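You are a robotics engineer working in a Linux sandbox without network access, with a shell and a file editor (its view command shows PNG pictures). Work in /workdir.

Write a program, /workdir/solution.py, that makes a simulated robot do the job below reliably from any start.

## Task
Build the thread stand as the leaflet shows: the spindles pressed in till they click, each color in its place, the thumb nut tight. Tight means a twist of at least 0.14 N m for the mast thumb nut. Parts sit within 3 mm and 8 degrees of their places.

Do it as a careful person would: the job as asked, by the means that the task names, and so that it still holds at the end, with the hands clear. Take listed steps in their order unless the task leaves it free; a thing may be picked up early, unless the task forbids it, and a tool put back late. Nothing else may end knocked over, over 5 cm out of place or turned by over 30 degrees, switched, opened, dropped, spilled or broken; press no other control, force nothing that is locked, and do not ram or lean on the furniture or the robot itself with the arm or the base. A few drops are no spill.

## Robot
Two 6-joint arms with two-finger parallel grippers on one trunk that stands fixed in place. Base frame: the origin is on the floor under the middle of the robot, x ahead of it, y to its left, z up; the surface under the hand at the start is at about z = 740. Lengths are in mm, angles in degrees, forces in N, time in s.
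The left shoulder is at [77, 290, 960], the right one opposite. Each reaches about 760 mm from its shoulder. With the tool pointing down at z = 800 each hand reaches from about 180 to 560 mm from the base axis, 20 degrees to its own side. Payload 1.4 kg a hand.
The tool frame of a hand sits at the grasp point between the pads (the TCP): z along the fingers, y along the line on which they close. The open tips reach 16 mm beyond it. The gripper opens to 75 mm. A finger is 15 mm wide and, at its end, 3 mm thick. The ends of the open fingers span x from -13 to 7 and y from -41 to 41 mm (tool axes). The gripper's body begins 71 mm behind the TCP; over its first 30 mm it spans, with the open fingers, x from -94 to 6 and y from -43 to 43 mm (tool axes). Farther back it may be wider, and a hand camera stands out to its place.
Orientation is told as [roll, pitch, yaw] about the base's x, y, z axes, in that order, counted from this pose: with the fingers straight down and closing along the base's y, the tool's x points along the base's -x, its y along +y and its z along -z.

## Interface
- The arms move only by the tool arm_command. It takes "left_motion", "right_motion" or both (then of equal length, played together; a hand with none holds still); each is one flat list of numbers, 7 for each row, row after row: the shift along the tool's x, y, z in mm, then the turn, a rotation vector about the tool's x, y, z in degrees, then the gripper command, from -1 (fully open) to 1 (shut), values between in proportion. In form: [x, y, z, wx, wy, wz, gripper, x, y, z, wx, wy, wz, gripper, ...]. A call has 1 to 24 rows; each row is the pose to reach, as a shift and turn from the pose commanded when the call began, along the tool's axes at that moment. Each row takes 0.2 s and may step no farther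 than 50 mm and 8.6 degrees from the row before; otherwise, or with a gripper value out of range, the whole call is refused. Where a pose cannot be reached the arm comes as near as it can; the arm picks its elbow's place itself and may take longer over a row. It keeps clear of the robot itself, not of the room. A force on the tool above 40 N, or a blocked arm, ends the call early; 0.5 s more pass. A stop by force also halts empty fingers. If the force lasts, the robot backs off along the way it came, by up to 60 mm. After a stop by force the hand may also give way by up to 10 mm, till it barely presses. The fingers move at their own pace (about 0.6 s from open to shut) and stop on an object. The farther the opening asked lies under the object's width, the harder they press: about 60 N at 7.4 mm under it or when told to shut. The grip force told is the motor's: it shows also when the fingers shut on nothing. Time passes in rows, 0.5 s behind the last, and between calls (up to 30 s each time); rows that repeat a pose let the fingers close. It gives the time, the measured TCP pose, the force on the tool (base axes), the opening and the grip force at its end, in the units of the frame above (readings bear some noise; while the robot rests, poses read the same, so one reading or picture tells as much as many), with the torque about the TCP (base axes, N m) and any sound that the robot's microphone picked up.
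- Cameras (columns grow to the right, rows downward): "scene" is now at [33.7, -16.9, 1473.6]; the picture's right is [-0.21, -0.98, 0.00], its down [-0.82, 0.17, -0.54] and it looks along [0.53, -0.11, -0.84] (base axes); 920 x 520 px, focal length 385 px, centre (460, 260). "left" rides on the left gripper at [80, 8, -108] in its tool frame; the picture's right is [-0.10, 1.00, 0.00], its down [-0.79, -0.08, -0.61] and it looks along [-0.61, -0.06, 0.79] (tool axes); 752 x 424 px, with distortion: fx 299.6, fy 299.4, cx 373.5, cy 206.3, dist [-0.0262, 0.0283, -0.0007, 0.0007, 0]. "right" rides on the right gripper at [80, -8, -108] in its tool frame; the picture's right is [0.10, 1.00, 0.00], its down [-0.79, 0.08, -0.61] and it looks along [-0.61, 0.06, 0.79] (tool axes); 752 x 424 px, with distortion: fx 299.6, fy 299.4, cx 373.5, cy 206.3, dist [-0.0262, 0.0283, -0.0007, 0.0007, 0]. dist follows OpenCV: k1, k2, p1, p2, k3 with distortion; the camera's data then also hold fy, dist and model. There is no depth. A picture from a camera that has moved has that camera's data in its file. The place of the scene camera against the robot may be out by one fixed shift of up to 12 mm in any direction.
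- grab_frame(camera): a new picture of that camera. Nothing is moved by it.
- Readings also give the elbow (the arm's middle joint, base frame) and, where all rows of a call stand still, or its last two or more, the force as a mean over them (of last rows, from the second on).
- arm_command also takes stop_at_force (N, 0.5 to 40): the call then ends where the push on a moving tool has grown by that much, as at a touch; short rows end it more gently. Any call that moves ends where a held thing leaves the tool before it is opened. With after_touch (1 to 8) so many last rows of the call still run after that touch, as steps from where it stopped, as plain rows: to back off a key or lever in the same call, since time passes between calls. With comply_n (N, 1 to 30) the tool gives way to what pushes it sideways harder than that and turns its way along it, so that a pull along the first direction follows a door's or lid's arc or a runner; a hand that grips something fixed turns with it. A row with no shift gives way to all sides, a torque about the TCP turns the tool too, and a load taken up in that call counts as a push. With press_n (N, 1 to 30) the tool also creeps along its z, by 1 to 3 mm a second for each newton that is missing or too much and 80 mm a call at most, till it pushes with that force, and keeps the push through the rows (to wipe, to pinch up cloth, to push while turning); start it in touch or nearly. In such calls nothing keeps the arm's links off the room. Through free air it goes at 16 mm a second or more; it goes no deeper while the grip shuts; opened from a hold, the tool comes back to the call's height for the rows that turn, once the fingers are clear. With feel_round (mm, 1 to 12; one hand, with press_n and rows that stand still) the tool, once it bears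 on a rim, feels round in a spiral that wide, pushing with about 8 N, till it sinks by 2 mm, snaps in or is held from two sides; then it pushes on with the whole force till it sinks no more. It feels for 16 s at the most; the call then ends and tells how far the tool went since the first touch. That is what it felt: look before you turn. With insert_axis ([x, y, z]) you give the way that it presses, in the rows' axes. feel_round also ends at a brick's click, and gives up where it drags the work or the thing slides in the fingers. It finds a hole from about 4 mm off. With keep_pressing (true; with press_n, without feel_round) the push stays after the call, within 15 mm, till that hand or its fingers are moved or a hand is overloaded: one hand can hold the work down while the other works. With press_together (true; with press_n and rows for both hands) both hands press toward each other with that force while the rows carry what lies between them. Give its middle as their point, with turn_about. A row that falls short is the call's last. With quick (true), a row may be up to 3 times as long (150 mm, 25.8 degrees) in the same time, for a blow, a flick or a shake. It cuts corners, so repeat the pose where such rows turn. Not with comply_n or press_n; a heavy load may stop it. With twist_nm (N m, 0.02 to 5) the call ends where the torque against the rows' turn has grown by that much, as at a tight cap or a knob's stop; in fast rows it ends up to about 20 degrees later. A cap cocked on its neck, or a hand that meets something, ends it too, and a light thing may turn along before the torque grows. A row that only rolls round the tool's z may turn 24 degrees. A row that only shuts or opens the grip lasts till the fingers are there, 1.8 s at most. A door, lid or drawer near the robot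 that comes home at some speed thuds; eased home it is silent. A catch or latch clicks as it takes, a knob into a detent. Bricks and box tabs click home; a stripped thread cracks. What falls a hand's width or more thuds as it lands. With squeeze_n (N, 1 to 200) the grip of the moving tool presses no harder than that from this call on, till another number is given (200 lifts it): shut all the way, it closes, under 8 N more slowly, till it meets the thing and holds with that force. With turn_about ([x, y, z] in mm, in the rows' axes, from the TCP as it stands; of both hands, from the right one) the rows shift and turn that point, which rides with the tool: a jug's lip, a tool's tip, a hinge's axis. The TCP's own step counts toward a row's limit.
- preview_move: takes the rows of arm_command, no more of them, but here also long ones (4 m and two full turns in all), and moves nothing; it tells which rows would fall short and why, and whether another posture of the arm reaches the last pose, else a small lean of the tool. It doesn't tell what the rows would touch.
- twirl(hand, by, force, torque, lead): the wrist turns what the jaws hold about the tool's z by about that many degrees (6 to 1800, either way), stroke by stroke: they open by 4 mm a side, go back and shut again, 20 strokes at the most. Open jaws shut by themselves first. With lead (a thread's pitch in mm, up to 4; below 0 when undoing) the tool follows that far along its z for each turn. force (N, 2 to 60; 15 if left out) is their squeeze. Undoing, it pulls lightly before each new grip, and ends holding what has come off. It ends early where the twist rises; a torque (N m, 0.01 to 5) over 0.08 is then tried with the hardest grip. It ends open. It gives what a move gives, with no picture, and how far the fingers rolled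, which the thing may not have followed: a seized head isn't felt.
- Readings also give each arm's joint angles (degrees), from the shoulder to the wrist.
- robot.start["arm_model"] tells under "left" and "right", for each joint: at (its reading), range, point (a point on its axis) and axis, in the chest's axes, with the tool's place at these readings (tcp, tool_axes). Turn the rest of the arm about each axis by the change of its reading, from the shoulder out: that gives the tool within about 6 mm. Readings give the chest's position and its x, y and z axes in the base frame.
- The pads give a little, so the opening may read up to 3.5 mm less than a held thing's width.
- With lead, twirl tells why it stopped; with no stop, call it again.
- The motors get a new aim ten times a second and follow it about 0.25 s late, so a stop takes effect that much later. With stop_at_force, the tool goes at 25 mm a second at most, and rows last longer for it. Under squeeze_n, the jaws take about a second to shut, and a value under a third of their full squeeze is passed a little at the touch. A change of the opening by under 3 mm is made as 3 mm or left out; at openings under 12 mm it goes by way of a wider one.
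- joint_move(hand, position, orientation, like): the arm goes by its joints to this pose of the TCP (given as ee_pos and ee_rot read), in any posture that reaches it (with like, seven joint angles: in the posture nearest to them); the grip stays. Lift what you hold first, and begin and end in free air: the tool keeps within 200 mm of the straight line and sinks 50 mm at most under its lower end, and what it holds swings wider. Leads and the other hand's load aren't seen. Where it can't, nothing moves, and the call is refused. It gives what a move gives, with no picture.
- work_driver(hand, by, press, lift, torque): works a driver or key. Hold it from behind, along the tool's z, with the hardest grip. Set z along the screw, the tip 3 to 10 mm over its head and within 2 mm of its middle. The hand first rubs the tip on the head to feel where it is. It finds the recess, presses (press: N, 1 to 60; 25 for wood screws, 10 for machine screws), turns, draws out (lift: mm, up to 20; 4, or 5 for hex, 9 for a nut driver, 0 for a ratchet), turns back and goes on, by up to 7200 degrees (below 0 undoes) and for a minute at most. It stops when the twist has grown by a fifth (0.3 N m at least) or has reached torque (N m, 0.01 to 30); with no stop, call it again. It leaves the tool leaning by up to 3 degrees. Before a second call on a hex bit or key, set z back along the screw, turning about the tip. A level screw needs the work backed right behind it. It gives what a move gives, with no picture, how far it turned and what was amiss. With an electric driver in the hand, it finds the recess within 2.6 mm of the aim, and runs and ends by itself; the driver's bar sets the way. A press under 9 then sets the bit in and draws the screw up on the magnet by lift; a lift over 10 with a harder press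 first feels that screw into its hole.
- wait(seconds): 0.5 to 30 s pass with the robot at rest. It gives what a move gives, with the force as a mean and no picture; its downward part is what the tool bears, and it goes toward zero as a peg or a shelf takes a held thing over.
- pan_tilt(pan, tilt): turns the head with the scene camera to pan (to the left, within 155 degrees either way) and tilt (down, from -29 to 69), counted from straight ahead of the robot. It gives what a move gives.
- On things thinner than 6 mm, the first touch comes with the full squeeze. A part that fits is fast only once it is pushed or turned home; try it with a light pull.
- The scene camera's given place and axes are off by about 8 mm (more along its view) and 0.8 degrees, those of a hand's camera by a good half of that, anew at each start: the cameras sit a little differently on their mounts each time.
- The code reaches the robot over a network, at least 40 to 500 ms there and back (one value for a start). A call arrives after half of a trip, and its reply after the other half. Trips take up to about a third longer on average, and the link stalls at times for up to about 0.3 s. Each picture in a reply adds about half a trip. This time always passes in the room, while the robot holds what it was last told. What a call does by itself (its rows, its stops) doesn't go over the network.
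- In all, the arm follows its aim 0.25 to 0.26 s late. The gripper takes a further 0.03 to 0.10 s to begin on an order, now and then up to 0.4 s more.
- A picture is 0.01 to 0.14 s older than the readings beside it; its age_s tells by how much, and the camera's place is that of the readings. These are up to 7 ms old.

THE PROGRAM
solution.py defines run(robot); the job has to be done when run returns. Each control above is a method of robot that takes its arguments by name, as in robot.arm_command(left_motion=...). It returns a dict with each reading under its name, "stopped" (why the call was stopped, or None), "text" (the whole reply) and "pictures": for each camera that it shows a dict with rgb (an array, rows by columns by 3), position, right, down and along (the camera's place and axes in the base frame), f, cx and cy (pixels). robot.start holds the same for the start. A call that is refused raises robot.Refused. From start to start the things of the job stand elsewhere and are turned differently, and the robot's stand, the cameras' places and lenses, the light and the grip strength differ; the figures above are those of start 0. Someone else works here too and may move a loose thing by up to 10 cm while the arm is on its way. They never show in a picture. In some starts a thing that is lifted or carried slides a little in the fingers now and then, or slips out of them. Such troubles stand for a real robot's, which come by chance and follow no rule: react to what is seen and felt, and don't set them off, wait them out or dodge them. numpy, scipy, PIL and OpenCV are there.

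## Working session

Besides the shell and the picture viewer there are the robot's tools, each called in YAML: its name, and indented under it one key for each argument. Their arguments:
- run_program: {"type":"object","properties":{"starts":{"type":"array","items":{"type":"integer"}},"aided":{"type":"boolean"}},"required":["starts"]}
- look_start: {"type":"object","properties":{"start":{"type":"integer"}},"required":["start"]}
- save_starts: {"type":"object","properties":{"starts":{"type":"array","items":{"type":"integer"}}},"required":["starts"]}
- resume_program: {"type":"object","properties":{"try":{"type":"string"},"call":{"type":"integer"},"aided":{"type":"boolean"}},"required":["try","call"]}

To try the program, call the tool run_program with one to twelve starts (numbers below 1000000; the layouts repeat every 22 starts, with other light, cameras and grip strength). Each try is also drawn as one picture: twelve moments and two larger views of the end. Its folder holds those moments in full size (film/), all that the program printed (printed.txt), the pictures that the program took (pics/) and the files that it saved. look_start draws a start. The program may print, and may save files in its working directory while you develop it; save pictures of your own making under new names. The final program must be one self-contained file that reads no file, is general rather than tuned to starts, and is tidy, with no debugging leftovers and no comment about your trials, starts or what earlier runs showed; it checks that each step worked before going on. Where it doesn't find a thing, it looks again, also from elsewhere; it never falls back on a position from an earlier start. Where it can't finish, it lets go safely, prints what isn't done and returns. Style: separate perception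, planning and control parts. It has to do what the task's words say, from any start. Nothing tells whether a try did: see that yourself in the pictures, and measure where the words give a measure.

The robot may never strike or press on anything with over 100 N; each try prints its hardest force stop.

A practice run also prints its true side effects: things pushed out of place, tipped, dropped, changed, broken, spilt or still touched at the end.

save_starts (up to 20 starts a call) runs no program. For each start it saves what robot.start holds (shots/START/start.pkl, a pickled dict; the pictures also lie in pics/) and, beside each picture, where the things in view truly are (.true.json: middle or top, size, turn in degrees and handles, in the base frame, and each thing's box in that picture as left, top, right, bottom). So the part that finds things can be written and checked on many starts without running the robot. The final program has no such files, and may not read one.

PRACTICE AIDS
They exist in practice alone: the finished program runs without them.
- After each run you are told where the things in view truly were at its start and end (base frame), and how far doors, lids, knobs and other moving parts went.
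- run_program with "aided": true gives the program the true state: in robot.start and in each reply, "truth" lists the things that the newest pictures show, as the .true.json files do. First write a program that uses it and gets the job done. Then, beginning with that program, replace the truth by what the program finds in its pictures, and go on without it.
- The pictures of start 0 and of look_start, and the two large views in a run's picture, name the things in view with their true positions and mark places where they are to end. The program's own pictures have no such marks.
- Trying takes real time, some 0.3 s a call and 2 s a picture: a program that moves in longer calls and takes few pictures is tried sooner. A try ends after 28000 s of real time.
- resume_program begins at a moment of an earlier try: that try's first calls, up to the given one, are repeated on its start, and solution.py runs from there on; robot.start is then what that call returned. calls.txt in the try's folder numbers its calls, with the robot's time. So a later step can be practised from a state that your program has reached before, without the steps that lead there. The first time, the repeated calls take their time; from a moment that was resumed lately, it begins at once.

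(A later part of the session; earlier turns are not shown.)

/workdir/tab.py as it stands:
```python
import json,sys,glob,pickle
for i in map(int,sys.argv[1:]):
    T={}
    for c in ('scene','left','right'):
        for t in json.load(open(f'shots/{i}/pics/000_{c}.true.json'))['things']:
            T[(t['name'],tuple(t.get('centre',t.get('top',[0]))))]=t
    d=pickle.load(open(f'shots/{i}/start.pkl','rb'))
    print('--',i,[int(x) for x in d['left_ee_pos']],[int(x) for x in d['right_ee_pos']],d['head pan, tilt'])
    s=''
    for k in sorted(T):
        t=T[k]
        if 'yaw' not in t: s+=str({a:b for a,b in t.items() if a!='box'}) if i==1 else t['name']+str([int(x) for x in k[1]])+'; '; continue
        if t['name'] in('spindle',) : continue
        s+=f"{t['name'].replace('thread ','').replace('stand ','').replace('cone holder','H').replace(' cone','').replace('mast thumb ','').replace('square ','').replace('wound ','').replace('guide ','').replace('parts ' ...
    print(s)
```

```bash
cd /workdir; python3 tab.py 20 21 22 44 23 26 28 36; python3 - <<'E'
import json
for i in (1,3,4,14):
    for t in json.load(open(f'shots/{i}/pics/000_scene.true.json'))['things']:
        if t.get('tilt') and 'mast'!=t['name'][-4:]: print(t)
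E
```

```text
-- 20 [295, 155, 1006] [296, -155, 971] [-0.3, 53.0]
blue402,-287,780; H420,267,765; H586,283,765; H683,125,754; bar577,-270,763y-90; nut578,-115,758y-90; red382,-398,780; mast588,115,765y43T90; base454,-70,771y-90; board508,-70,753y-90; bobbin369,-57,751y-161T44; yellow349,-203,769; 
-- 21 [331, 212, 971] [264, -64, 971] [-7.5, 57.2]
blue464,-476,769; H561,269,765; H705,193,760y0T19; H748,-134,754; bar627,-270,763y-90; nut383,19,747y-62; red371,-291,759y69T96; mast638,115,765y46T90; base504,-70,771y-90; board558,-70,753y-90; bobbin362,-196,746y-42; yellow380,-228,759y74T96; 
-- 22 [280, 440, 971] [241, -483, 973] [-10.5, 48.4]
blue490,-502,769; canning lid580,580,951; H429,156,765; H594,181,765; H729,49,754; bar627,-320,763y-90; jar sealer365,680,970; jar sealer pump[435, 700, 996]; nut533,-355,758y-138; red458,-424,780; mast638,64,765y44T90; bobbin628,-95,757y-90; yellow384,-219,769; 
-- 44 [277, 438, 970] [340, -195, 971] [-26.6, 58.5]
blue490,-502,769; H429,156,765; H594,181,765; H729,49,754; bar627,-320,763y-90; jar sealer365,680,970; jar sealer pump[435, 700, 996]; nut533,-355,758y-138; red458,-424,780; mast638,64,765y44T90; base504,-120,771y-90; bobbin628,-95,757y-90; yellow384,-219,769; 
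-- 23 [324, 225, 971] [283, -430, 996] [6.7, 45.2]
blue594,-220,780; H573,223,765; H695,317,765; bar677,-220,763y-90; nut424,102,747y159; red450,-256,769; mast688,164,765y44T90; base554,-20,771y-90; board608,-20,753y-90; bobbin468,-104,751y-84T41; yellow483,-364,780; 
-- 26 [277, 437, 970] [296, -153, 971] [-6.4, 59.3]
blue378,-430,759y-80T96; H413,189,761y109T21; H523,39,765; H566,208,765; bar627,-320,763y-90; jar sealer365,680,970; jar sealer pump[435, 700, 996]; nut419,-296,753y167T62; red377,-208,769; mast638,64,765y44T90; base504,-120,771y-90; bobbin546,-365,757y-66; yellow491,-327,780; 
-- 28 [302, 137, 972] [269, -448, 970] [-0.8, 58.0]
blue525,-479,759y19T96; H530,333,754; H727,119,754; H730,30,754; bar627,-270,763y-90; nut403,-78,747y16; red446,-230,780; mast638,115,765y44T90; base504,-70,771y-90; board558,-70,753y-90; bobbin543,-216,757y169; yellow384,-305,759y-84T96; 
-- 36 [283, 435, 971] [237, -488, 971] [-31.4, 64.7]
blue398,-271,769; H519,179,765; H563,103,765; H698,59,762y148T26; bar627,-320,763y-90; jar sealer365,680,970; jar sealer pump[435, 700, 996]; nut414,-404,754y93T90; new plum jam jar580,580,896; red531,-505,774y171T17; mast638,64,765y45T90; bobbin375,-192,746y-2; yellow481,-272,780; 
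{'name': 'wound bobbin', 'centre': [468.0, -104.0, 751.0], 'size': [21.0, 20.0, 12.0], 'yaw': -84.0, 'tilt': 41, 'foot_top_z': [740.0, 761.0], 'box': [485, 292, 496, 303]}
{'name': 'red thread cone', 'centre': [412.0, -530.0, 759.0], 'size': [44.0, 44.0, 58.0], 'yaw': -19.0, 'tilt': 96, 'foot_top_z': [724.0, 793.0], 'box': [569, 230, 596, 247]}
{'name': 'cone holder', 'centre': [700.0, 81.0, 761.0], 'size': [42.0, 42.0, 29.0], 'yaw': 17.0, 'tilt': 24, 'foot_top_z': [738.0, 785.0], 'box': [327, 217, 343, 231]}
{'name': 'yellow thread cone', 'centre': [404.0, -294.0, 774.0], 'size': [44.0, 44.0, 58.0], 'yaw': -128.0, 'tilt': 18, 'foot_top_z': [737.0, 811.0], 'box': [494, 256, 513, 274]}
{'name': 'cone holder', 'centre': [413.0, 189.0, 761.0], 'size': [42.0, 42.0, 29.0], 'yaw': 109.0, 'tilt': 21, 'foot_top_z': [738.0, 784.0], 'box': [294, 280, 314, 298]}
{'name': 'blue thread cone', 'centre': [378.0, -430.0, 759.0], 'size': [44.0, 44.0, 58.0], 'yaw': -80.0, 'tilt': 96, 'foot_top_z': [724.0, 793.0], 'box': [545, 202, 569, 229]}
{'name': 'mast thumb nut', 'centre': [419.0, -296.0, 753.0], 'size': [28.0, 28.0, 15.0], 'yaw': 167.0, 'tilt': 62, 'foot_top_z': [735.0, 772.0], 'box': [496, 215, 507, 227]}
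{'name': 'red thread cone', 'centre': [531.0, -505.0, 774.0], 'size': [44.0, 44.0, 58.0], 'yaw': 171.0, 'tilt': 17, 'foot_top_z': [739.0, 809.0], 'box': [634, 232, 662, 256]}
{'name': 'cone holder', 'centre': [698.0, 59.0, 762.0], 'size': [42.0, 42.0, 29.0], 'yaw': 148.0, 'tilt': 26, 'foot_top_z': [736.0, 788.0], 'box': [412, 208, 428, 222]}
{'name': 'mast thumb nut', 'centre': [414.0, -404.0, 754.0], 'size': [28.0, 28.0, 15.0], 'yaw': 93.0, 'tilt': 90, 'foot_top_z': [736.0, 771.0], 'box': [616, 288, 630, 298]}
```

```bash
cd /workdir; python3 - <<'E'
import pickle, numpy as np
from scipy.spatial.transform import Rotation as R
np.set_printoptions(precision=3,suppress=True,linewidth=150)
for i in (0,1,2):
  d=pickle.load(open(f'shots/{i}/start.pkl','rb'))
  for h in ('left','right'):
    m=d['arm_model'][h]
    at=np.array(m['at']);P=np.array(m['point']);A=np.array(m['axis'])
    q=np.array([0,0,0,90,90,90,0.])
    T=np.eye(4);pts=[];axs=[]
    for j in range(7):
        if j==2: continue
        pts.append(T[:3,:3]@P[j]+T[:3,3]);axs.append(T[:3,:3]@A[j])
        Rj=R.from_rotvec(A[j]/np.linalg.norm(A[j])*np.radians(q[j]-at[j])).as_matrix()
        M=np.eye(4);M[:3,:3]=Rj;M[:3,3]=P[j]-Rj@P[j]
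        T=T@M
    print(i,h,np.array(pts).tolist().__repr__()[:0],np.round(pts,1).tolist(),np.round(T[:3,:3]@m['tcp']+T[:3,3],1))
    if i==0: print(np.round(axs,3).tolist()); print(T[:3,:3]@np.array(m['tool_axes']).T)
E
cat > solution.py <<'E'
import os,time,sys
def run(robot):
    print(os.getcwd(), os.listdir('.'), __file__, os.cpu_count())
    print([a for a in dir(robot) if not a.startswith('_')])
    t=time.time()
    r=robot.arm_command(right_motion=[0,0,-10,0,0,0,-1])
    print(time.time()-t, r['text'], list(r.keys()), list(r['pictures'].keys()));t=time.time()
    r=robot.arm_command(right_motion=[0,0,-10,0,0,0,-1]*5,left_motion=[0,0,-10,0,0,0,-1]*5)
    print(time.time()-t, r['text'], list(r['pictures'].keys()));t=time.time()
    r=robot.grab_frame(camera='right')
    print(time.time()-t, r['text'], list(r.keys()), list(r['pictures'].keys()));t=time.time()
    r=robot.preview_move(right_motion=[-400,0,-10,0,0,0,-1])
    print(time.time()-t, r);t=time.time()
    r=robot.pan_tilt(pan=0,tilt=55)
    print(time.time()-t, r['text'], list(r['pictures'].keys()));t=time.time()
    r=robot.joint_move(hand='left',position=[250,450,1000],orientation=[0,0,0])
    print(time.time()-t, r['text'], list(r['pictures'].keys()));t=time.time()
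    print(r.get('truth'))
E
```

```text
0 left  [[60.0, 300.0, -40.9], [80.0, 300.0, 0.0], [80.0, 300.0, 264.0], [325.0, 300.0, 324.0], [364.5, 300.0, 250.0], [325.0, 300.0, 214.7]] [281.1 300.   83.7]
[[0.0, 0.0, -1.0], [-0.0, 1.0, 0.0], [-0.0, 1.0, 0.0], [-0.0, 1.0, -0.0], [1.0, 0.0, 0.0], [-0.0, 0.0, 1.0]]
[[-1. -0.  0.]
 [-0.  1. -0.]
 [-0.  0. -1.]]
0 right  [[60.0, -300.0, -40.9], [80.0, -300.0, 0.0], [80.0, -300.0, 264.0], [325.0, -300.0, 324.0], [364.6, -300.0, 250.0], [325.0, -300.0, 214.7]] [ 281.  -300.1   83.7]
[[0.0, 0.0, 1.0], [0.0, 1.0, 0.0], [0.0, 1.0, -0.0], [0.0, 1.0, 0.0], [-1.0, -0.0, 0.0], [-0.0, -0.0, -1.0]]
[[-1. -0. -0.]
 [-0.  1. -0.]
 [ 0. -0. -1.]]
1 left  [[60.0, 300.0, -40.9], [80.0, 299.9, 0.0], [80.0, 300.0, 264.0], [325.0, 300.0, 324.0], [364.5, 300.0, 250.0], [325.0, 300.0, 214.7]] [281.  300.   83.6]
1 right  [[60.0, -300.0, -40.9], [80.0, -300.0, 0.0], [80.0, -300.0, 264.0], [325.0, -300.0, 324.0], [364.5, -300.0, 250.1], [325.0, -300.0, 214.7]] [ 281.  -300.    83.7]
2 left  [[60.0, 300.0, -40.9], [80.0, 299.9, 0.0], [80.0, 300.0, 264.0], [325.0, 300.0, 324.0], [364.5, 300.0, 250.0], [325.0, 300.1, 214.7]] [281.  300.   83.7]
2 right  [[60.0, -300.0, -40.9], [79.9, -299.9, 0.0], [80.0, -300.0, 264.0], [325.0, -300.0, 324.0], [364.5, -300.0, 250.0], [325.0, -300.0, 214.7]] [ 281.  -300.    83.7]
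```

run_program:
  starts: [0]
  aided: true

```text
start 0: the program ran to its end; ended at 6 s after 6 calls; force stops 0; side effects: none; picture: runs/003_start0/film.png
truly, at the start (base frame, mm): cone holder middle [429.0, 156.0, 765.0], turned 86.0 degrees; red thread cone middle [458.0, -424.0, 780.0], turned -68.0 degrees; cone holder middle [594.0, 181.0, 765.0], turned 82.0 degrees; yellow thread cone middle [384.0, -219.0, 769.0], turned 152.0 degrees; cone holder middle [729.0, 49.0, 754.0], turned -88.0 degrees; blue thread cone middle [490.0, -502.0, 769.0], turned -67.0 degrees; square mast middle [638.0, 64.0, 765.0], turned 44.0 degrees; guide bar middle [627.0, -320.0, 763.0], turned -90.0 degrees; wound bobbin middle [628.0, -95.0, 757.0], turned -90.0 degrees; spindle middle [473.0, 132.0, 797.0], turned -90.0 degrees; spindle middle [473.0, 90.0, 797.0], turned -90.0 degrees; spindle middle [473.0, 48.0, 797.0], turned -90.0 degrees; mast thumb nut middle [533.0, -355.0, 758.0], turned -138.0 degrees; thread stand base middle [504.0, -120.0, 771.0], turned -90.0 degrees; thread stand parts board middle [558.0, -120.0, 753.0], turned -90.0 degrees
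truly, at the end (base frame, mm): cone holder middle [429.0, 156.0, 765.0], turned 86.0 degrees; red thread cone middle [458.0, -424.0, 780.0], turned -68.0 degrees; cone holder middle [594.0, 181.0, 765.0], turned 82.0 degrees; yellow thread cone middle [384.0, -219.0, 769.0], turned 152.0 degrees; cone holder middle [729.0, 49.0, 754.0], turned -88.0 degrees; blue thread cone middle [490.0, -502.0, 769.0], turned -67.0 degrees; square mast middle [638.0, 64.0, 765.0], turned 44.0 degrees; guide bar middle [627.0, -320.0, 763.0], turned -90.0 degrees; wound bobbin middle [628.0, -95.0, 757.0], turned -90.0 degrees; spindle middle [473.0, 132.0, 797.0], turned -90.0 degrees; spindle middle [473.0, 90.0, 797.0], turned -90.0 degrees; spindle middle [473.0, 48.0, 797.0], turned -90.0 degrees; mast thumb nut middle [533.0, -355.0, 758.0], turned -138.0 degrees; jar sealer head middle [320.0, 671.0, 1027.0], slid to 0.2 (shut 0.0, open 36.0); jar sealer middle [365.0, 680.0, 970.0], turned 0.0 degrees; thread stand base middle [504.0, -120.0, 771.0], turned -90.0 degrees
truly, parts that move: jar sealer head slides from 0 (shut) to 36 (open) mm: 0.2 at the start, 0.2 to 0.2 on the way, 0.2 at the end
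ngles: [26.4, 8.2, 0.0, 88.4, 84.0, 89.8, 26.3]
right_elbow: [112.0, -273.9, 1221.0]
chest position: [0.1, 0.1, 960.1]
chest axes: [[1.0, 0.0001, 0.0], [-0.0001, 1.0, 0.0], [0.0, 0.0, 1.0]]
head pan, tilt: [-0.1, 54.9] []
[{'name': 'cone holder', 'centre': [429.0, 156.0, 765.0], 'size': [42.0, 42.0, 29.0], 'yaw': 86.0, 'tilt': 0, 'foot_top_z': [751.0, 780.0]}, {'name': 'red thread cone', 'centre': [458.0, -424.0, 780.0], 'size': [44.0, 44.0, 58.0], 'yaw': -68.0, 'tilt': 0, 'foot_top_z': [751.0, 809.0]}, {'name': 'cone holder', 'centre': [594.0, 181.0, 765.0], 'size': [42.0, 42.0, 29.0], 'yaw': 82.0, 'tilt': 0, 'foot_top_z': [751.0, 780.0]}, {'name': 'yellow thread cone', 'centre': [384.0, -219.0, 769.0], 'size': [44.0, 44.0, 58.0], 'yaw': 152.0, 'tilt': 0, 'foot_top_z': [740.0, 798.0]}, {'name': 'cone holder', 'centre': [729.0, 49.0, 754.0], 'size': [42.0, 42.0, 29.0], 'yaw': -88.0, 'tilt': 0, 'foot_top_z': [740.0, 769.0]}, {'name': 'blue thread cone', 'centre': [490.0, -502.0, 769.0], 'size': [44.0, 44.0, 58.0], 'yaw': -67.0, 'tilt': 0, 'foot_top_z': [740.0, 798.0]}, {'name': 'square mast', 'centre': [638.0, 64.0, 765.0], 'size': [12.0, 12.0, 211.0], 'yaw': 44.0, 'tilt': 90, 'foot_top_z': [759.0, 771.0]}, {'name': 'guide bar', 'centre': [627.0, -320.0, 763.0], 'size': [176.0, 79.0, 8.0], 'yaw': -90.0, 'tilt': 0, 'foot_top_z': [759.0, 767.0]}, {'name': 'wound bobbin', 'centre': [628.0, -95.0, 757.0], 'size': [21.0, 20.0, 12.0], 'yaw': -90.0, 'tilt': 0, 'foot_top_z': [751.0, 763.0]}, {'name': 'spindle', 'centre': [473.0, 132.0, 797.0], 'size': [16.0, 16.0, 88.0], 'yaw': -90.0, 'tilt': 0, 'foot_top_z': [753.0, 841.0]}, {'name': 'spindle', 'centre': [473.0, 90.0, 797.0], 'size': [16.0, 16.0, 88.0], 'yaw': -90.0, 'tilt': 0, 'foot_top_z': [753.0, 841.0]}, {'name': 'spindle',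 'centre': [473.0, 48.0, 797.0], 'size': [16.0, 16.0, 88.0], 'yaw': -90.0, 'tilt': 0, 'foot_top_z': [753.0, 841.0]}, {'name': 'mast thumb nut', 'centre': [533.0, -355.0, 758.0], 'size': [28.0, 28.0, 15.0], 'yaw': -138.0, 'tilt': 0, 'foot_top_z': [751.0, 766.0]}, {'name': 'thread stand base', 'centre': [504.0, -120.0, 771.0], 'size': [220.0, 113.0, 40.0], 'yaw': -90.0, 'tilt': 0, 'foot_top_z': [751.0, 791.0]}, {'name': 'canning lid', 'centre': [580.0, 580.0, 951.0], 'size': [66.0, 66.0, 8.0], 'yaw': -10.0, 'tilt': 0, 'foot_top_z': [947.0, 955.0]}, {'name': 'new plum jam jar', 'centre': [580.0, 580.0, 896.0], 'size': [74.0, 74.0, 113.0], 'yaw': -10.0, 'tilt': 0, 'foot_top_z': [840.0, 953.0]}]
```

```bash
cd /workdir; ls -R runs | head -40; cat runs/003_start0/calls.txt; grep -v "^chest\|_elbow\|_grip\|torque" runs/003_start0/printed.txt | cut -c1-700 | head -70
```

```text
runs:
003_start0

runs/003_start0:
calls.txt
film
film.png
pics
printed.txt
solution.py

runs/003_start0/film:
00_0s.png
01_0s.png
02_0s.png
03_6s.png
04_6s.png
05_6s.png
06_6s.png
07_6s.png
08_6s.png
09_6s.png
10_6s.png
11_6s.png

runs/003_start0/pics:
000_left.json
000_left.png
000_right.json
000_right.png
000_scene.json
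000_scene.png
003_right.json
003_right.png
1 0.9 s arm_command
2 2.6 s arm_command
3 2.9 s grab_frame
4 3.2 s preview_move
5 4.6 s pan_tilt
6 6.3 s joint_move
/workdir/runs/003_start0 ['.link', 'solution.py', 'printed.txt', 'pics'] solution.py 2
['Refused', 'start']
0.5943152904510498 clock: 0.9
left_ee_pos: [307.5, 124.3, 971.2]
left_ee_rot: [0.4, 0.8, -0.1]
left_ft_force: [0.2, 0.4, 0.6]
left_joint angles: [31.0, 15.8, 0.0, 88.7, 76.4, 89.9, 30.9]
right_ee_pos: [289.4, -163.8, 1002.5]
right_ee_rot: [-0.1, 0.7, 0.1]
right_ft_force: [-1.4, -0.6, -0.8]
right_joint angles: [26.4, 8.0, 0.0, 91.1, 81.6, 89.8, 26.3]
right joints allow a turn about the tool's z of: [90.0, -150.0]
1.0108301639556885 clock: 2.6
left_ee_pos: [307.9, 124.0, 981.4]
left_ee_rot: [0.3, 0.7, -0.1]
left_ft_force: [-1.1, 0.4, 0.2]
left_mean force: [-0.65, 0.24, -0.19]
left_joint angles: [31.1, 15.8, 0.0, 86.4, 78.6, 89.9, 30.9]
right_ee_pos: [289.5, -163.7, 1013.0]
right_ee_rot: [-0.1, 0.6, 0.1]
right_ft_force: [-0.5, -0.9, 0.1]
right_mean force: [-0.4, -0.35, -0.16]
right_joint angles: [26.4, 8.2, 0.0, 88.4, 84.0, 89.8, 26.3]
left joints allow a turn about the tool's z of: [160.0, -90.0]
right joints allow a turn about the tool's z of: [90.0, -150.0]
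head pan, tilt: [-12.0, 57.5] []
0.8356137275695801 taken ['stopped', 'text', 'taken', 'truth', 'pictures'] ['right']
0.2772066593170166 {'stopped': None, 'text': 'right hand would fall short: row 1 (row 1: joint 4 at its end (1 is at the shoulder); short by 334.0 mm and 0.0 degrees; no clear posture reaches the last pose from here)', 'right hand would fall short': 'row 1 (row 1: joint 4 at its end (1 is at the shoulder); short by 334.0 mm and 0.0 degrees; no clear posture reaches the last pose from here)', 'truth': [{'name': 'cone holder', 'centre': [429.0, 156.0, 765.0], 'size': [42.0, 42.0, 29.0], 'yaw': 86.0, 'tilt': 0, 'foot_top_z': [751.0, 780.0]}, {'name': 'red thread cone', 'centre': [458.0, -424.0, 780.0], 'size': [44.0, 44.0, 58.0], 'yaw': -68.0, 'tilt': 0, 'foot_top_z': [751.0, 809.0]}, {'name': 
0.8493518829345703 clock: 4.6
left_ee_pos: [307.9, 124.0, 981.4]
left_ee_rot: [0.3, 0.7, -0.1]
left_ft_force: [0.0, 0.2, -0.4]
left_joint angles: [31.1, 15.8, 0.0, 86.4, 78.6, 89.9, 30.9]
right_ee_pos: [289.5, -163.7, 1013.0]
right_ee_rot: [-0.1, 0.6, 0.1]
right_ft_force: [-0.4, -0.8, -0.7]
right_joint angles: [26.4, 8.2, 0.0, 88.4, 84.0, 89.8, 26.3]
head pan, tilt: [-0.1, 54.9] []
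1.1554694175720215 clock: 6.3
left_ee_pos: [251.3, 452.5, 999.3]
left_ee_rot: [0.5, 0.1, 0.2]
left_ft_force: [0.1, 0.4, 0.6]
left_joint angles: [-32.7, 1.7, 0.0, 98.5, 79.7, 90.4, -32.5]
right_ee_pos: [289.4, -163.6, 1013.0]
right_ee_rot: [-0.1, 0.6, 0.1]
right_ft_force: [-0.6, -0.1, 0.1]
right_joint angles: [26.4, 8.2, 0.0, 88.4, 84.0, 89.8, 26.3]
head pan, tilt: [-0.1, 54.9] []
[{'name': 'cone holder', 'centre': [429.0, 156.0, 765.0], 'size': [42.0, 42.0, 29.0], 'yaw': 86.0, 'tilt': 0, 'foot_top_z': [751.0, 780.0]}, {'name': 'red thread cone', 'centre': [458.0, -424.0, 780.0], 'size': [44.0, 44.0, 58.0], 'yaw': -68.0, 'tilt': 0, 'foot_top_z': [751.0, 809.0]}, {'name': 'cone holder', 'centre': [594.0, 181.0, 765.0], 'size': [42.0, 42.0, 29.0], 'yaw': 82.0, 'tilt': 0, 'foot_top_z': [751.0, 780.0]}, {'name': 'yellow thread cone', 'centre': [384.0, -219.0, 769.0], 'size': [44.0, 44.0, 58.0], 'yaw': 152.0, 'tilt': 0, 'foot_top_z': [740.0, 798.0]}, {'name': 'cone holder', 'centre': [729.0, 49.0, 754.0], 'size': [42.0, 42.0, 29.0], 'yaw': -88.0, 'tilt': 0, 'foot_top_z': [
```

```bash
mkdir -p /workdir/dev; cd /workdir/dev; cat > kin.py <<'E'
import numpy as np
from scipy.spatial.transform import Rotation as Rot
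np.set_printoptions(precision=2,suppress=True,linewidth=160)
R_DOWN=np.diag([-1.,1,-1])
SIDE={'left':1,'right':-1}
LIM=np.array([[-148,173],[-88,118],[2,175],[-88,88],[2,178],[-118,118]],float)
def rv(v): return Rot.from_rotvec(np.radians(v)).as_matrix()
def rx(a): return rv([a,0,0])
def ry(a): return rv([0,a,0])
def rz(a): return rv([0,0,a])
def tovec(R): return np.degrees(Rot.from_matrix(R).as_rotvec())
def pose(R=None,p=(0,0,0)):
    T=np.eye(4)
    if R is not None: T[:3,:3]=R
    T[:3,3]=p; return T
def inv(T): return pose(T[:3,:3].T,-T[:3,:3].T@T[:3,3])
def app(T,p): return np.asarray(p,float)@T[:3,:3].T+T[:3,3]
def from_rpy(r): return Rot.from_euler('xyz',r,degrees=True).as_matrix()@R_DOWN
def to_rpy(R): return Rot.from_matrix(R@R_DOWN).as_euler('xyz',degrees=True)
def unit(v): v=np.asarray(v,float); return v/np.linalg.norm(v)
Q0=np.array([0,0,90,90,90,0.])
def chain(h):
    s=SIDE[h]
    P=np.array([[60,300*s,920],[80,300*s,960],[80,300*s,1224],[325,300*s,1284],[325,300*s,1210],[325,300*s,1210]],float)
    A=np.array([[0,0,-s],[0,1,0],[0,1,0],[0,1,0],[s,0,0],[0,0,s]],float)
    return P,A,pose(R_DOWN,[281,300*s,1043.7])
def fk(h,q,full=False):
    P,A,T0=chain(h);T=np.eye(4);ps=[];ax=[];Ts=[]
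    for j in range(6):
        ps.append(app(T,P[j]));ax.append(T[:3,:3]@A[j])
        R=rv(A[j]*(q[j]-Q0[j]));T=T@pose(R,P[j]-R@P[j]);Ts.append(T)
    return (T@T0,np.array(ps),np.array(ax),Ts) if full else T@T0
L1,L2=264.,np.hypot(245,60);A2=np.degrees(np.arctan2(60,245))
def ik(h,T):
    s=SIDE[h];R=T[:3,:3]
    W=T[:3,3]-44*R[:,0]-166.3*R[:,2]
    d=W[:2]-[60,300*s];az=np.degrees(np.arctan2(d[1],d[0]));r=np.hypot(*d)-20
    M=rz(-az)@R@R_DOWN
    b=np.degrees(np.arcsin(np.clip(-M[1,2],-1,1)));p=np.degrees(np.arctan2(M[0,2],M[2,2]));c=np.degrees(np.arctan2(M[1,0],M[1,1]))
    r4=r+74*np.sin(np.radians(p));z4=W[2]-960+74*np.cos(np.radians(p))
    D=np.hypot(r4,z4)
    if D>L1+L2: return None
    bend=np.degrees(np.arccos(np.clip((D*D-L1*L1-L2*L2)/(2*L1*L2),-1,1)))
    el=np.degrees(np.arctan2(z4,r4)+np.arctan2(L2*np.sin(np.radians(bend)),L1+L2*np.cos(np.radians(bend))))
    q2=90-el;q3=bend+A2
    return np.array([-s*az,q2,q3,p+180-q2-q3,90+s*b,s*c])
def ok(q,m=0): return q is not None and np.all(q>=LIM[:,0]+m) and np.all(q<=LIM[:,1]-m)
def q_of(r,h): a=r[h+'_joint angles']; return np.array(a[:2]+a[3:],float)
def T_of(r,h): return pose(from_rpy(r[h+'_ee_rot']),r[h+'_ee_pos'])
def cam_T(p): return pose(Rot.from_matrix(np.c_[p['right'],p['down'],p['along']]).as_matrix(),p['position'])
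def tool(p,az=0,tilt=0,roll=0):
    return pose(rz(az)@ry(-tilt)@R_DOWN@rz(roll),p)
def azim(h,p): return np.degrees(np.arctan2(p[1]-300*SIDE[h],p[0]-60))
if __name__=='__main__':
    import pickle
    for i in (0,1,2,3):
        d=pickle.load(open(f'../shots/{i}/start.pkl','rb'))
        for h in SIDE:
            T=T_of(d,h);q=q_of(d,h);E=inv(T)@fk(h,q)
            print(h,E[:3,3],tovec(E[:3,:3]),ik(h,T)-q)
            C=inv(T)@cam_T(d['pictures'][h]);print('   cam',C[:3,3],C[:3,:3].T.round(4).tolist(),[d['pictures'][h][k] for k in('f','fy','cx','cy','dist')])
        print({k:v for k,v in d['pictures']['scene'].items() if k!='rgb'})
    for k in range(200):
        q=np.random.uniform([-60,-20,20,-80,10,-110],[60,100,150,80,170,110]);q2=ik('left',fk('left',q))
        if q2 is None or abs(q2-q).max()>1e-3: print(q,q2)
E
python3 kin.py | cut -c1-330 | head -30
```

```text
left [0.03 0.34 0.07] [ 0.02  0.02 -0.  ] [ 0.06  0.04 -0.07  0.02  0.03  0.06]
   cam [  81.03    7.41 -107.93] [[-0.0989, 0.9951, 0.0001], [-0.7871, -0.0781, -0.6119], [-0.6089, -0.0606, 0.7909]] [299.6, 299.4, 373.5, 206.3, array([-0.03,  0.03, -0.  ,  0.  ,  0.  ])]
right [-0.15  0.09  0.14] [0.03 0.02 0.  ] [-0.01 -0.06  0.04 -0.   -0.02 -0.02]
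   cam [  81.33   -7.09 -108.1 ] [[0.0974, 0.9952, 0.0003], [-0.7872, 0.0773, -0.6119], [-0.609, 0.0594, 0.791]] [299.6, 299.4, 373.5, 206.3, array([-0.03,  0.03, -0.  ,  0.  ,  0.  ])]
{'position': array([  33.7,  -16.9, 1473.6]), 'right': array([-0.21, -0.98,  0.  ]), 'down': array([-0.82,  0.17, -0.54]), 'along': array([ 0.53, -0.11, -0.84]), 'f': 385.1, 'cx': 460.0, 'cy': 260.0, 'age_s': 0.037}
left [ 0.25  0.13 -0.26] [-0.05 -0.06 -0.1 ] [ 0.07  0.09 -0.02  0.01  0.01 -0.04]
   cam [  81.2     7.21 -107.91] [[-0.098, 0.9952, 0.0019], [-0.7869, -0.0763, -0.6123], [-0.6092, -0.0615, 0.7906]] [299.6, 299.4, 373.5, 206.3, array([-0.03,  0.03, -0.  ,  0.  ,  0.  ])]
right [ 0.25 -0.14  0.15] [ 0.08  0.04 -0.  ] [-0.02 -0.01 -0.03 -0.05 -0.04 -0.02]
   cam [  81.22   -7.16 -107.94] [[0.0964, 0.9953, 0.0017], [-0.7873, 0.0773, -0.6118], [-0.609, 0.0576, 0.791]] [299.6, 299.4, 373.5, 206.3, array([-0.03,  0.03, -0.  ,  0.  ,  0.  ])]
{'position': array([  39.4,   -8.1, 1478.1]), 'right': array([-0.1, -1. ,  0. ]), 'down': array([-0.81,  0.08, -0.58]), 'along': array([ 0.58, -0.06, -0.81]), 'f': 410.3, 'cx': 460.0, 'cy': 260.0, 'age_s': 0.072}
left [-0.16 -0.23 -0.16] [ 0.05 -0.02 -0.  ] [-0.01 -0.02  0.06 -0.02  0.04 -0.01]
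   cam [  81.12    7.09 -108.07] [[-0.0973, 0.9953, 0.0001], [-0.7867, -0.0769, -0.6125], [-0.6096, -0.0597, 0.7905]] [299.6, 299.4, 373.5, 206.3, array([-0.03,  0.03, -0.  ,  0.  ,  0.  ])]
right [-0.08 -0.14  0.09] [ 0.   -0.06 -0.1 ] [ 0.02  0.03 -0.04  0.07  0.02  0.11]
   cam [  81.29   -7.65 -107.9 ] [[0.099, 0.9951, 0.0004], [-0.7856, 0.0784, -0.6137], [-0.6108, 0.0605, 0.7895]] [299.6, 299.4, 373.5, 206.3, array([-0.03,  0.03, -0.  ,  0.  ,  0.  ])]
{'position': array([  34.7,    3.1, 1472.8]), 'right': array([ 0.04, -1.  ,  0.  ]), 'down': array([-0.85, -0.03, -0.53]), 'along': array([ 0.53,  0.02, -0.85]), 'f': 404.1, 'cx': 460.0, 'cy': 260.0, 'age_s': 0.028}
left [ 0.24 -0.15  0.23] [-0.03 -0.01  0.  ] [-0.05  0.02 -0.08  0.05 -0.03 -0.05]
   cam [  81.49    7.22 -107.58] [[-0.0991, 0.9951, 0.0014], [-0.7863, -0.0775, -0.613], [-0.6098, -0.0618, 0.7901]] [299.6, 299.4, 373.5, 206.3, array([-0.03,  0.03, -0.  ,  0.  ,  0.  ])]
right [-0.02  0.29 -0.03] [-0.09 -0.    0.  ] [-0.    0.01 -0.    0.04  0.08 -0.01]
   cam [  81.02   -7.47 -107.94] [[0.0958, 0.9954, 0.0014], [-0.787, 0.0765, -0.6122], [-0.6095, 0.0575, 0.7907]] [299.6, 299.4, 373.5, 206.3, array([-0.03,  0.03, -0.  ,  0.  ,  0.  ])]
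{'position': array([  30.3,  -29.3, 1473.8]), 'right': array([-0.36, -0.93,  0.  ]), 'down': array([-0.79,  0.3 , -0.54]), 'along': array([ 0.5 , -0.19, -0.84]), 'f': 328.6, 'cx': 460.0, 'cy': 260.0, 'age_s': 0.048}
[-23.29   8.96  42.21 -64.28 146.25  50.19] [-23.29   8.96  42.21 295.72 146.25  50.19]
[-45.46  -7.95  47.47 -73.58  23.66  59.74] [-45.46  -7.95  47.47 286.42  23.66  59.74]
[ -2.41 -18.6   32.05  17.87  58.09  13.28] [ 177.59   -6.78   38.25  297.21  121.91 -166.72]
[-21.93 -11.89  35.87 -45.27  11.28  30.91] [ 158.07  -13.76   34.91    0.14  168.72 -149.09]
[-50.58 -10.8   21.6  -35.24 144.83 -59.39] [129.42  -4.9   28.93   0.4   35.17 120.61]
[-36.23  27.68  50.36 -79.81 131.4   27.96] [-36.23  27.68  50.36 280.19 131.4   27.96]
[ 17.45  -3.39  79.81 -78.52  39.28  -1.05] [ 17.45  -3.39  79.81 281.48  39.28  -1.05]
[ -3.18 -12.64  60.83 -56.34 169.49 -22.3 ] [ -3.18 -12.64  60.83 303.66 169.49 -22.3 ]
[ 21.13 -18.59  55.88 -78.49 148.51 -43.79] [-158.87  -26.33   53.97   13.55   31.49  136.21]
[ 49.31  10.53  27.14 -79.31  64.91 -34.82] [ 49.31  10.53  27.14 280.69  64.91 -34.82]
```

```bash
cd /workdir/dev; cat > ctl.py <<'E'
import pickle,numpy as np
from kin import *
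class Bot:
    def __init__(s,robot):
        s.r=robot;s.last=robot.start;s.grip={'left':-1,'right':-1};s.shots=[];s.truth=robot.start.get('truth')
    def upd(s,r):
        if 'left_ee_pos' in r: s.last=r
        if r.get('stopped'): print('STOPPED',r['stopped'])
        return r
    def T(s,h): return T_of(s.last,h)
    def q(s,h): return q_of(s.last,h)
    def jm(s,h,T):
        q=ik(h,T);assert ok(q),(h,q,T)
        return s.upd(s.r.joint_move(hand=h,position=T[:3,3].tolist(),orientation=to_rpy(T[:3,:3]).tolist(),like=[q[0],q[1],0,*q[2:]]))
    def rel(s,h,D,step=30,rstep=7,hold=0,**k):
        v=tovec(D[:3,:3]);n=int(max(1,np.ceil(np.linalg.norm(D[:3,3])/step),np.ceil(np.linalg.norm(v)/rstep)))
        rows=[[*(D[:3,3]*i/n),*(v*i/n),s.grip[h]] for i in range(1,n+1)];rows+=[rows[-1]]*hold
        return s.upd(s.r.arm_command(**{h+'_motion':[float(x) for x in np.ravel(rows)]},**k))
    def lin(s,h,T,**k): return s.rel(h,inv(s.T(h))@T,**k)
    def shift(s,h,d,**k): return s.rel(h,pose(None,s.T(h)[:3,:3].T@np.array(d,float)),**k)
    def jaw(s,h,w,**k):
        s.grip[h]=1-2*w/75
        return s.rel(h,np.eye(4),**k)
    def pic(s,c,tag=''):
        r=s.r.grab_frame(camera=c);p=r['pictures'][c];p=dict(p);p['tag']=tag;p['cam']=c;p['read']={k:v for k,v in s.last.items() if k not in('pictures','text','truth','arm_model')};p['truth']=r.get('truth')
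        s.shots.append(p);s.truth=r.get('truth');return p
    def save(s): pickle.dump(s.shots,open('shots.pkl','wb'))
    def show(s,h,tag=''):
        r=s.last;print(tag,h,'t',r['clock'],r[h+'_ee_pos'],r[h+'_ee_rot'],'F',r[h+'_ft_force'],r[h+'_ft_torque'],'w',r[h+'_grip_width'],r[h+'_grip_force'],{k:v for k,v in r.items() if not k.startswith(('left','right','chest','head','clock','text','truth','pictures','arm_model')) and v})
def view(h,target,height,tilt=0,ang=20,daz=0):
    "tool pose whose camera is height over target, seeing it ang deg above the picture centre's ray"
    target=np.array(target,float);az=azim(h,target)+daz
    a=np.radians(37.6+tilt-ang);back=height*np.tan(a)
    c=target+[-back*np.cos(np.radians(az)),-back*np.sin(np.radians(az)),height]
    T=tool([0,0,0],az,tilt);T[:3,3]=c-T[:3,:3]@[81,7*SIDE[h],-108];return T
E
cd ..; cat > solution.py <<'E'
import sys;sys.path.insert(0,'/workdir/dev')
from ctl import *
def run(robot):
    b=Bot(robot)
    b.jm('left',tool([200,480,1000],40));b.jm('right',tool([200,-480,1000],-40))
    b.upd(robot.pan_tilt(pan=0,tilt=55));b.pic('scene')
    def look(h,t,H,tilt,ang,daz=0,tag=''):
        T=view(h,t,H,tilt,ang,daz)
        if not ok(ik(h,T)): print('no',tag,T[:3,3]);return
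        U=b.T(h).copy();U[2,3]=max(U[2,3],900);b.lin(h,U)
        U=T.copy();U[2,3]=max(U[2,3],900);b.jm(h,U);b.lin(h,T);b.show(h,tag);print('   want',T[:3,3]);b.pic(h,tag)
    h='right'
    look(h,[454,-70,765],200,0,20,-30,'base')
    look(h,[454,-70,765],120,30,20,-30,'base30')
    look(h,[485,-70,775],150,0,20,-30,'socket')
    look(h,[485,-150,775],140,0,20,-10,'pin')
    look(h,[485,-150,775],70,35,15,-10,'pin35')
    look(h,[577,-270,763],150,15,15,0,'bar')
    look(h,[577,-270,763],90,35,15,0,'bar35')
    look(h,[578,-115,763],90,30,12,0,'nut')
    look(h,[402,-287,800],150,0,20,0,'cone')
    look(h,[402,-287,780],70,45,20,0,'cone45')
    look(h,[369,-57,750],140,0,15,0,'bobbin')
    b.lin(h,pose(b.T(h)[:3,:3],[*b.T(h)[:2,3],950]));b.jm('right',tool([200,-480,1000],-40))
    h='left'
    look(h,[420,267,765],140,0,15,0,'holder')
    look(h,[420,267,765],70,35,15,0,'holder35')
    look(h,[423,140,800],170,0,20,20,'rack')
    look(h,[423,140,800],100,40,22,20,'rack40')
    look(h,[588,115,765],150,20,15,15,'mast')
    look(h,[588,30,765],100,35,15,15,'mast tip')
    look(h,[588,200,765],100,30,15,-15,'mast foot')
    look(h,[730,280,850],130,55,20,0,'leaflet')
    b.save()
E
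```

```text
(no output)
```

run_program:
  starts: [20]
  aided: true

```text
start 20: the program crashed; ended at 5 s after 5 calls; force stops 0; side effects: none; picture: runs/004_start20/film.png
truly, at the start (base frame, mm): cone holder middle [683.0, 125.0, 754.0], turned -2.0 degrees; red thread cone middle [382.0, -398.0, 780.0], turned 149.0 degrees; cone holder middle [586.0, 283.0, 765.0], turned 175.0 degrees; yellow thread cone middle [349.0, -203.0, 769.0], turned 85.0 degrees; cone holder middle [420.0, 267.0, 765.0], turned -51.0 degrees; blue thread cone middle [402.0, -287.0, 780.0], turned 139.0 degrees; square mast middle [588.0, 115.0, 765.0], turned 43.0 degrees; guide bar middle [577.0, -270.0, 763.0], turned -90.0 degrees; wound bobbin middle [369.0, -57.0, 751.0], turned -161.0 degrees; spindle middle [423.0, 182.0, 797.0], turned -90.0 degrees; spindle middle [423.0, 140.0, 797.0], turned -90.0 degrees; spindle middle [423.0, 98.0, 797.0], turned -90.0 degrees; mast thumb nut middle [578.0, -115.0, 758.0], turned -90.0 degrees; thread stand base middle [454.0, -70.0, 771.0], turned -90.0 degrees; thread stand parts board middle [508.0, -70.0, 753.0], turned -90.0 degrees
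truly, at the end (base frame, mm): cone holder middle [683.0, 125.0, 754.0], turned -2.0 degrees; red thread cone middle [382.0, -398.0, 780.0], turned 149.0 degrees; cone holder middle [586.0, 283.0, 765.0], turned 175.0 degrees; yellow thread cone middle [349.0, -203.0, 769.0], turned 85.0 degrees; cone holder middle [420.0, 267.0, 765.0], turned -51.0 degrees; blue thread cone middle [402.0, -287.0, 780.0], turned 139.0 degrees; square mast middle [588.0, 115.0, 765.0], turned 43.0 degrees; guide bar middle [577.0, -270.0, 763.0], turned -90.0 degrees; wound bobbin middle [369.0, -57.0, 751.0], turned -161.0 degrees; spindle middle [423.0, 182.0, 797.0], turned -90.0 degrees; spindle middle [423.0, 140.0, 797.0], turned -90.0 degrees; spindle middle [423.0, 98.0, 797.0], turned -90.0 degrees; mast thumb nut middle [578.0, -115.0, 758.0], turned -90.0 degrees; jar sealer middle [315.0, 730.0, 970.0], turned 0.0 degrees; jar sealer pump middle [385.0, 750.0, 996.0], slid to -0.0 (shut 0.0, open 40.0); canning lid middle [530.0, 630.0, 951.0], turned -10.0 degrees
truly, parts that move: jar sealer pump slides from 0 (shut) to 40 (open) mm: -0 at the start, -0 to -0 on the way, -0 at the end
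Traceback (most recent call last):
  File "solution.py", line 13, in run
    look(h,[454,-70,765],200,0,20,-30,'base')
    ~~~~^^^^^^^^^^^^^^^^^^^^^^^^^^^^^^^^^^^^^
  File "solution.py", line 11, in look
    U=T.copy();U[2,3]=max(U[2,3],900);b.jm(h,U);b.lin(h,T);b.show(h,tag);print('   want',T[:3,3]);b.pic(h,tag)
                                      ~~~~^^^^^
  File "/workdir/dev/ctl.py", line 13, in jm
    q=ik(h,T);assert ok(q),(h,q,T)
                     ~~^^^
AssertionError: ('right', None, array([[ -1.  ,  -0.  ,   0.  , 471.52],
       [ -0.  ,   1.  ,   0.  , -62.92],
       [  0.  ,   0.  ,  -1.  , 900.  ],
       [  0.  ,   0.  ,   0.  ,   1.  ]]))
```

```bash
cd /workdir; cat >> dev/ctl.py <<'E'
def raised(h,T,z):
    U=T.copy();U[2,3]=max(z,T[2,3]);az=azim(h,T[:3,3]);d=np.array([np.cos(np.radians(az)),np.sin(np.radians(az)),0])
    while not ok(ik(h,U),1):
        U[:3,3]-=5*d
        assert U[0,3]>100
    return U
def goto(b,h,T,z=900):
    if b.T(h)[2,3]<z-10: b.lin(h,raised(h,b.T(h),z))
    b.jm(h,raised(h,T,z));b.lin(h,T)
E
python3 - <<'E'
import re
s=open('solution.py').read()
s=s.replace("""        U=b.T(h).copy();U[2,3]=max(U[2,3],900);b.lin(h,U)
        U=T.copy();U[2,3]=max(U[2,3],900);b.jm(h,U);b.lin(h,T);b.show""","        goto(b,h,T);b.show")
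s=s.replace("    b.lin(h,pose(b.T(h)[:3,:3],[*b.T(h)[:2,3],950]));b.jm('right',tool([200,-480,1000],-40))","    goto(b,h,tool([200,-480,1000],-40))")
open('solution.py','w').write(s)
import sys;sys.path.insert(0,'dev')
from ctl import *
for m in re.findall(r"h='(\w+)'|look\(h,(\[.*?\]),(.*?),'(.*?)'\)",s):
    if m[0]: h=m[0];continue
    T=view(h,eval(m[1]),*eval(m[2]));print(m[3],T[:3,3],ik(h,T))
E
```

```text
base [471.52 -62.92 857.  ] [27.52 67.59 27.82 84.59 90.   27.24]
base30 [446.7  -63.03 831.97] [ 34.72  32.31  99.43  22.8  106.43  30.71]
socket [518.6  -63.92 817.  ] None
pin [ 519.95 -137.09  807.  ] None
pin35 [ 501.6  -140.14  802.99] [ 21.4   34.3  106.69   4.6   96.83   9.84]
bar [ 567.29 -263.55  829.64] [ 4.11 56.05 55.52 53.43 90.2   0.76]
bar35 [ 563.1  -263.79  810.99] [ 4.22 39.3  95.81  9.89 90.52  0.74]
nut [ 568.78 -110.86  799.97] [20.46 51.54 74.12 24.33 90.4   0.7 ]
cone [ 435.13 -278.74  842.  ] [ 3.13 37.99 85.64 56.36 90.    0.96]
cone45 [ 400.33 -280.06  830.91] [  3.75   3.89 149.24 -18.12  91.11   1.11]
bobbin [382.53 -37.45 782.  ] [39.05 52.09 75.01 52.9  90.    0.87]
holder [441.99 257.95 797.  ] [ 6.17 43.84 86.57 49.59 90.    0.94]
holder35 [437.28 258.39 792.99] [  6.49  20.82 132.4   -8.21  90.72   1.03]
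rack [449.55 131.23 862.  ] [21.61 48.04 63.52 68.44 90.   17.82]
rack40 [407.99 133.98 869.33] [ 30.38   9.19 127.31   6.62 106.72  20.98]
mast [562.67 109.89 841.22] [21.2  59.01 47.82 53.97 95.7  15.92]
mast tip [557.91  29.28 822.99] [ 30.42  52.18  69.06  25.15 100.4   15.19]
mast foot [578.97 196.58 811.97] [  9.94  47.88  77.85  25.21  82.18 -13.75]
leaflet [450.01 281.35 984.41] [  3.14  -9.97 127.89   7.08  91.18   0.82]
```

```bash
cd /workdir; sed -i "s/\[485,-70,775\],150,0,20,-30/[485,-70,775],140,15,25,-30/; s/\[485,-150,775\],140,0,20,-10/[485,-150,775],130,10,22,-10/; s/\[730,280,850\],130,55,20,0/[730,280,800],150,40,20,0/" solution.py
cat > dev/mont.py <<'E'
import pickle,sys,cv2,numpy as np
def mont(ims,cols,path):
    h=max(i.shape[0] for i in ims);w=max(i.shape[1] for i in ims);rows=(len(ims)+cols-1)//cols
    W=np.zeros((rows*h,cols*w,3),np.uint8)
    for k,i in enumerate(ims): W[(k//cols)*h:(k//cols)*h+i.shape[0],(k%cols)*w:(k%cols)*w+i.shape[1]]=i
    cv2.imwrite(path,W[...,::-1])
def lab(im,t):
    im=np.ascontiguousarray(im);cv2.putText(im,str(t),(4,16),0,.55,(0,0,0),3);cv2.putText(im,str(t),(4,16),0,.55,(255,255,0),1);return im
if __name__=='__main__':
    S=pickle.load(open(sys.argv[1]+'/shots.pkl','rb'));idx=eval(sys.argv[2]);cols=int(sys.argv[3]);sc=float(sys.argv[4]) if len(sys.argv)>4 else 1
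    box=eval(sys.argv[5]) if len(sys.argv)>5 else None
    ims=[]
    for i in idx:
        im=S[i]['rgb']
        if box: im=im[box[1]:box[3],box[0]:box[2]]
        if S[i]['cam']!='scene': im=im[::-1,::-1]
        ims.append(lab(cv2.resize(im,None,fx=sc,fy=sc,interpolation=cv2.INTER_CUBIC),f"{i} {S[i]['tag']}"))
    mont(ims,cols,'/workdir/v/m.png')
E
```

```text
(no output)
```

run_program:
  starts: [20]
  aided: true

```text
start 20: the program ran to its end; ended at 80 s after 81 calls; force stops 0; side effects: none; picture: runs/005_start20/film.png
truly, at the start (base frame, mm): cone holder middle [683.0, 125.0, 754.0], turned -2.0 degrees; red thread cone middle [382.0, -398.0, 780.0], turned 149.0 degrees; cone holder middle [586.0, 283.0, 765.0], turned 175.0 degrees; yellow thread cone middle [349.0, -203.0, 769.0], turned 85.0 degrees; cone holder middle [420.0, 267.0, 765.0], turned -51.0 degrees; blue thread cone middle [402.0, -287.0, 780.0], turned 139.0 degrees; square mast middle [588.0, 115.0, 765.0], turned 43.0 degrees; guide bar middle [577.0, -270.0, 763.0], turned -90.0 degrees; wound bobbin middle [369.0, -57.0, 751.0], turned -161.0 degrees; spindle middle [423.0, 182.0, 797.0], turned -90.0 degrees; spindle middle [423.0, 140.0, 797.0], turned -90.0 degrees; spindle middle [423.0, 98.0, 797.0], turned -90.0 degrees; mast thumb nut middle [578.0, -115.0, 758.0], turned -90.0 degrees; thread stand base middle [454.0, -70.0, 771.0], turned -90.0 degrees; thread stand parts board middle [508.0, -70.0, 753.0], turned -90.0 degrees
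truly, at the end (base frame, mm): cone holder middle [683.0, 125.0, 754.0], turned -2.0 degrees; red thread cone middle [382.0, -398.0, 780.0], turned 149.0 degrees; cone holder middle [586.0, 283.0, 765.0], turned 175.0 degrees; yellow thread cone middle [349.0, -203.0, 769.0], turned 85.0 degrees; cone holder middle [420.0, 267.0, 765.0], turned -51.0 degrees; blue thread cone middle [402.0, -287.0, 780.0], turned 139.0 degrees; square mast middle [588.0, 115.0, 765.0], turned 43.0 degrees; guide bar middle [577.0, -270.0, 763.0], turned -90.0 degrees; wound bobbin middle [369.0, -57.0, 751.0], turned -161.0 degrees; spindle middle [423.0, 182.0, 797.0], turned -90.0 degrees; spindle middle [423.0, 140.0, 797.0], turned -90.0 degrees; spindle middle [423.0, 98.0, 797.0], turned -90.0 degrees; mast thumb nut middle [578.0, -115.0, 758.0], turned -90.0 degrees; thread stand leaflet middle [818.0, 335.0, 873.0], turned -89.0 degrees; empty can middle [715.0, 620.0, 901.0], turned 10.0 degrees; empty can middle [790.0, 620.0, 901.0], turned -30.0 degrees
truly, parts that move: jar sealer pump slides from 0 (shut) to 40 (open) mm: -0 at the start, -0 to -0 on the way, -0 at the end
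1 {}
   want [446.7  -63.03 831.97]
socket right t 15.1 [519.5, -63.4, 834.7] [0.0, -14.9, -1.7] F [4.1, 1.7, 0.8] [-0.01, 0.01, -0.02] w 75.0 0.1 {}
   want [518.18 -63.91 831.64]
pin right t 18.5 [518.3, -138.8, 812.4] [0.0, -9.9, 9.7] F [2.2, 0.8, 0.1] [-0.03, 0.04, 0.03] w 75.0 0.1 {}
   want [ 519.6  -137.15  812.71]
pin35 right t 22.8 [502.3, -139.4, 807.8] [0.2, -35.4, 9.3] F [0.0, -0.5, 0.1] [0.0, 0.05, 0.01] w 75.0 0.0 {}
   want [ 501.6  -140.14  802.99]
bar right t 27.0 [569.5, -262.8, 830.7] [0.2, -15.1, 3.4] F [-3.2, -0.1, -0.3] [0.0, -0.02, 0.0] w 75.0 0.2 {}
   want [ 567.29 -263.55  829.64]
bar35 right t 31.1 [560.3, -263.5, 811.1] [0.2, -34.9, 3.4] F [0.6, -0.7, 1.2] [-0.01, 0.05, 0.02] w 75.0 0.0 {}
   want [ 563.1  -263.79  810.99]
nut right t 34.9 [569.2, -113.8, 801.1] [-0.1, -30.0, 19.7] F [-0.6, 0.0, -0.8] [-0.02, 0.03, 0.01] w 75.0 0.0 {}
   want [ 568.78 -110.86  799.97]
cone right t 38.4 [436.7, -278.1, 845.3] [0.1, -0.7, 2.3] F [1.8, 0.1, 1.5] [0.01, 0.0, -0.01] w 75.0 0.1 {}
   want [ 435.13 -278.74  842.  ]
cone45 right t 42.2 [400.7, -278.9, 834.1] [0.1, -45.6, 2.1] F [0.2, -1.0, 1.0] [0.04, 0.03, 0.0] w 75.0 0.0 {}
   want [ 400.33 -280.06  830.91]
bobbin right t 46.6 [382.2, -36.2, 785.3] [-0.1, -0.2, 38.1] F [-0.1, 0.8, 5.2] [-0.13, -0.17, 0.07] w 75.0 0.1 {}
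   want [382.53 -37.45 782.  ]
holder left t 53.5 [439.3, 259.1, 797.8] [-0.1, 0.2, -5.1] F [-0.6, 0.4, 0.0] [0.0, 0.02, 0.03] w 75.0 0.0 {}
   want [441.99 257.95 797.  ]
holder35 left t 57.8 [437.6, 258.5, 796.2] [-0.1, -35.3, -5.2] F [-0.5, 1.2, -0.2] [-0.01, 0.01, -0.02] w 75.0 0.0 {}
   want [437.28 258.39 792.99]
rack left t 61.8 [450.3, 130.9, 862.0] [-0.2, -0.2, -3.7] F [-3.2, 1.3, 0.4] [0.01, -0.01, -0.04] w 75.0 0.1 {}
   want [449.55 131.23 862.  ]
rack40 left t 65.3 [407.2, 133.0, 871.8] [0.1, -40.3, -4.2] F [-1.1, 1.5, 0.5] [0.07, 0.07, 0.01] w 75.0 0.1 {}
   want [407.99 133.98 869.33]
mast left t 69.2 [563.7, 109.2, 838.4] [0.2, -19.8, -4.4] F [-0.1, -0.4, 0.0] [0.01, 0.0, 0.0] w 75.0 0.1 {}
   want [562.67 109.89 841.22]
mast tip left t 72.9 [559.5, 29.6, 829.1] [0.1, -35.5, -12.3] F [0.4, -0.3, 0.4] [0.02, 0.01, 0.0] w 75.0 0.1 {}
   want [557.91  29.28 822.99]
mast foot left t 76.4 [576.0, 190.1, 817.1] [-0.1, -30.2, -26.1] F [-0.6, -0.4, 0.6] [0.01, 0.04, 0.01] w 75.0 0.0 {}
   want [578.97 196.58 811.97]
leaflet left t 79.4 [625.8, 275.4, 921.4] [0.1, -40.0, -1.8] F [-1.3, -0.1, -0.6] [0.0, -0.01, -0.06] w 75.0 0.1 {}
   want [624.95 276.13 919.33]
```

```bash
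cd /workdir; python3 dev/mont.py runs/005_start20 "[1,2,3,5,6,7]" 2 1.25
```

```text
(no output)
```

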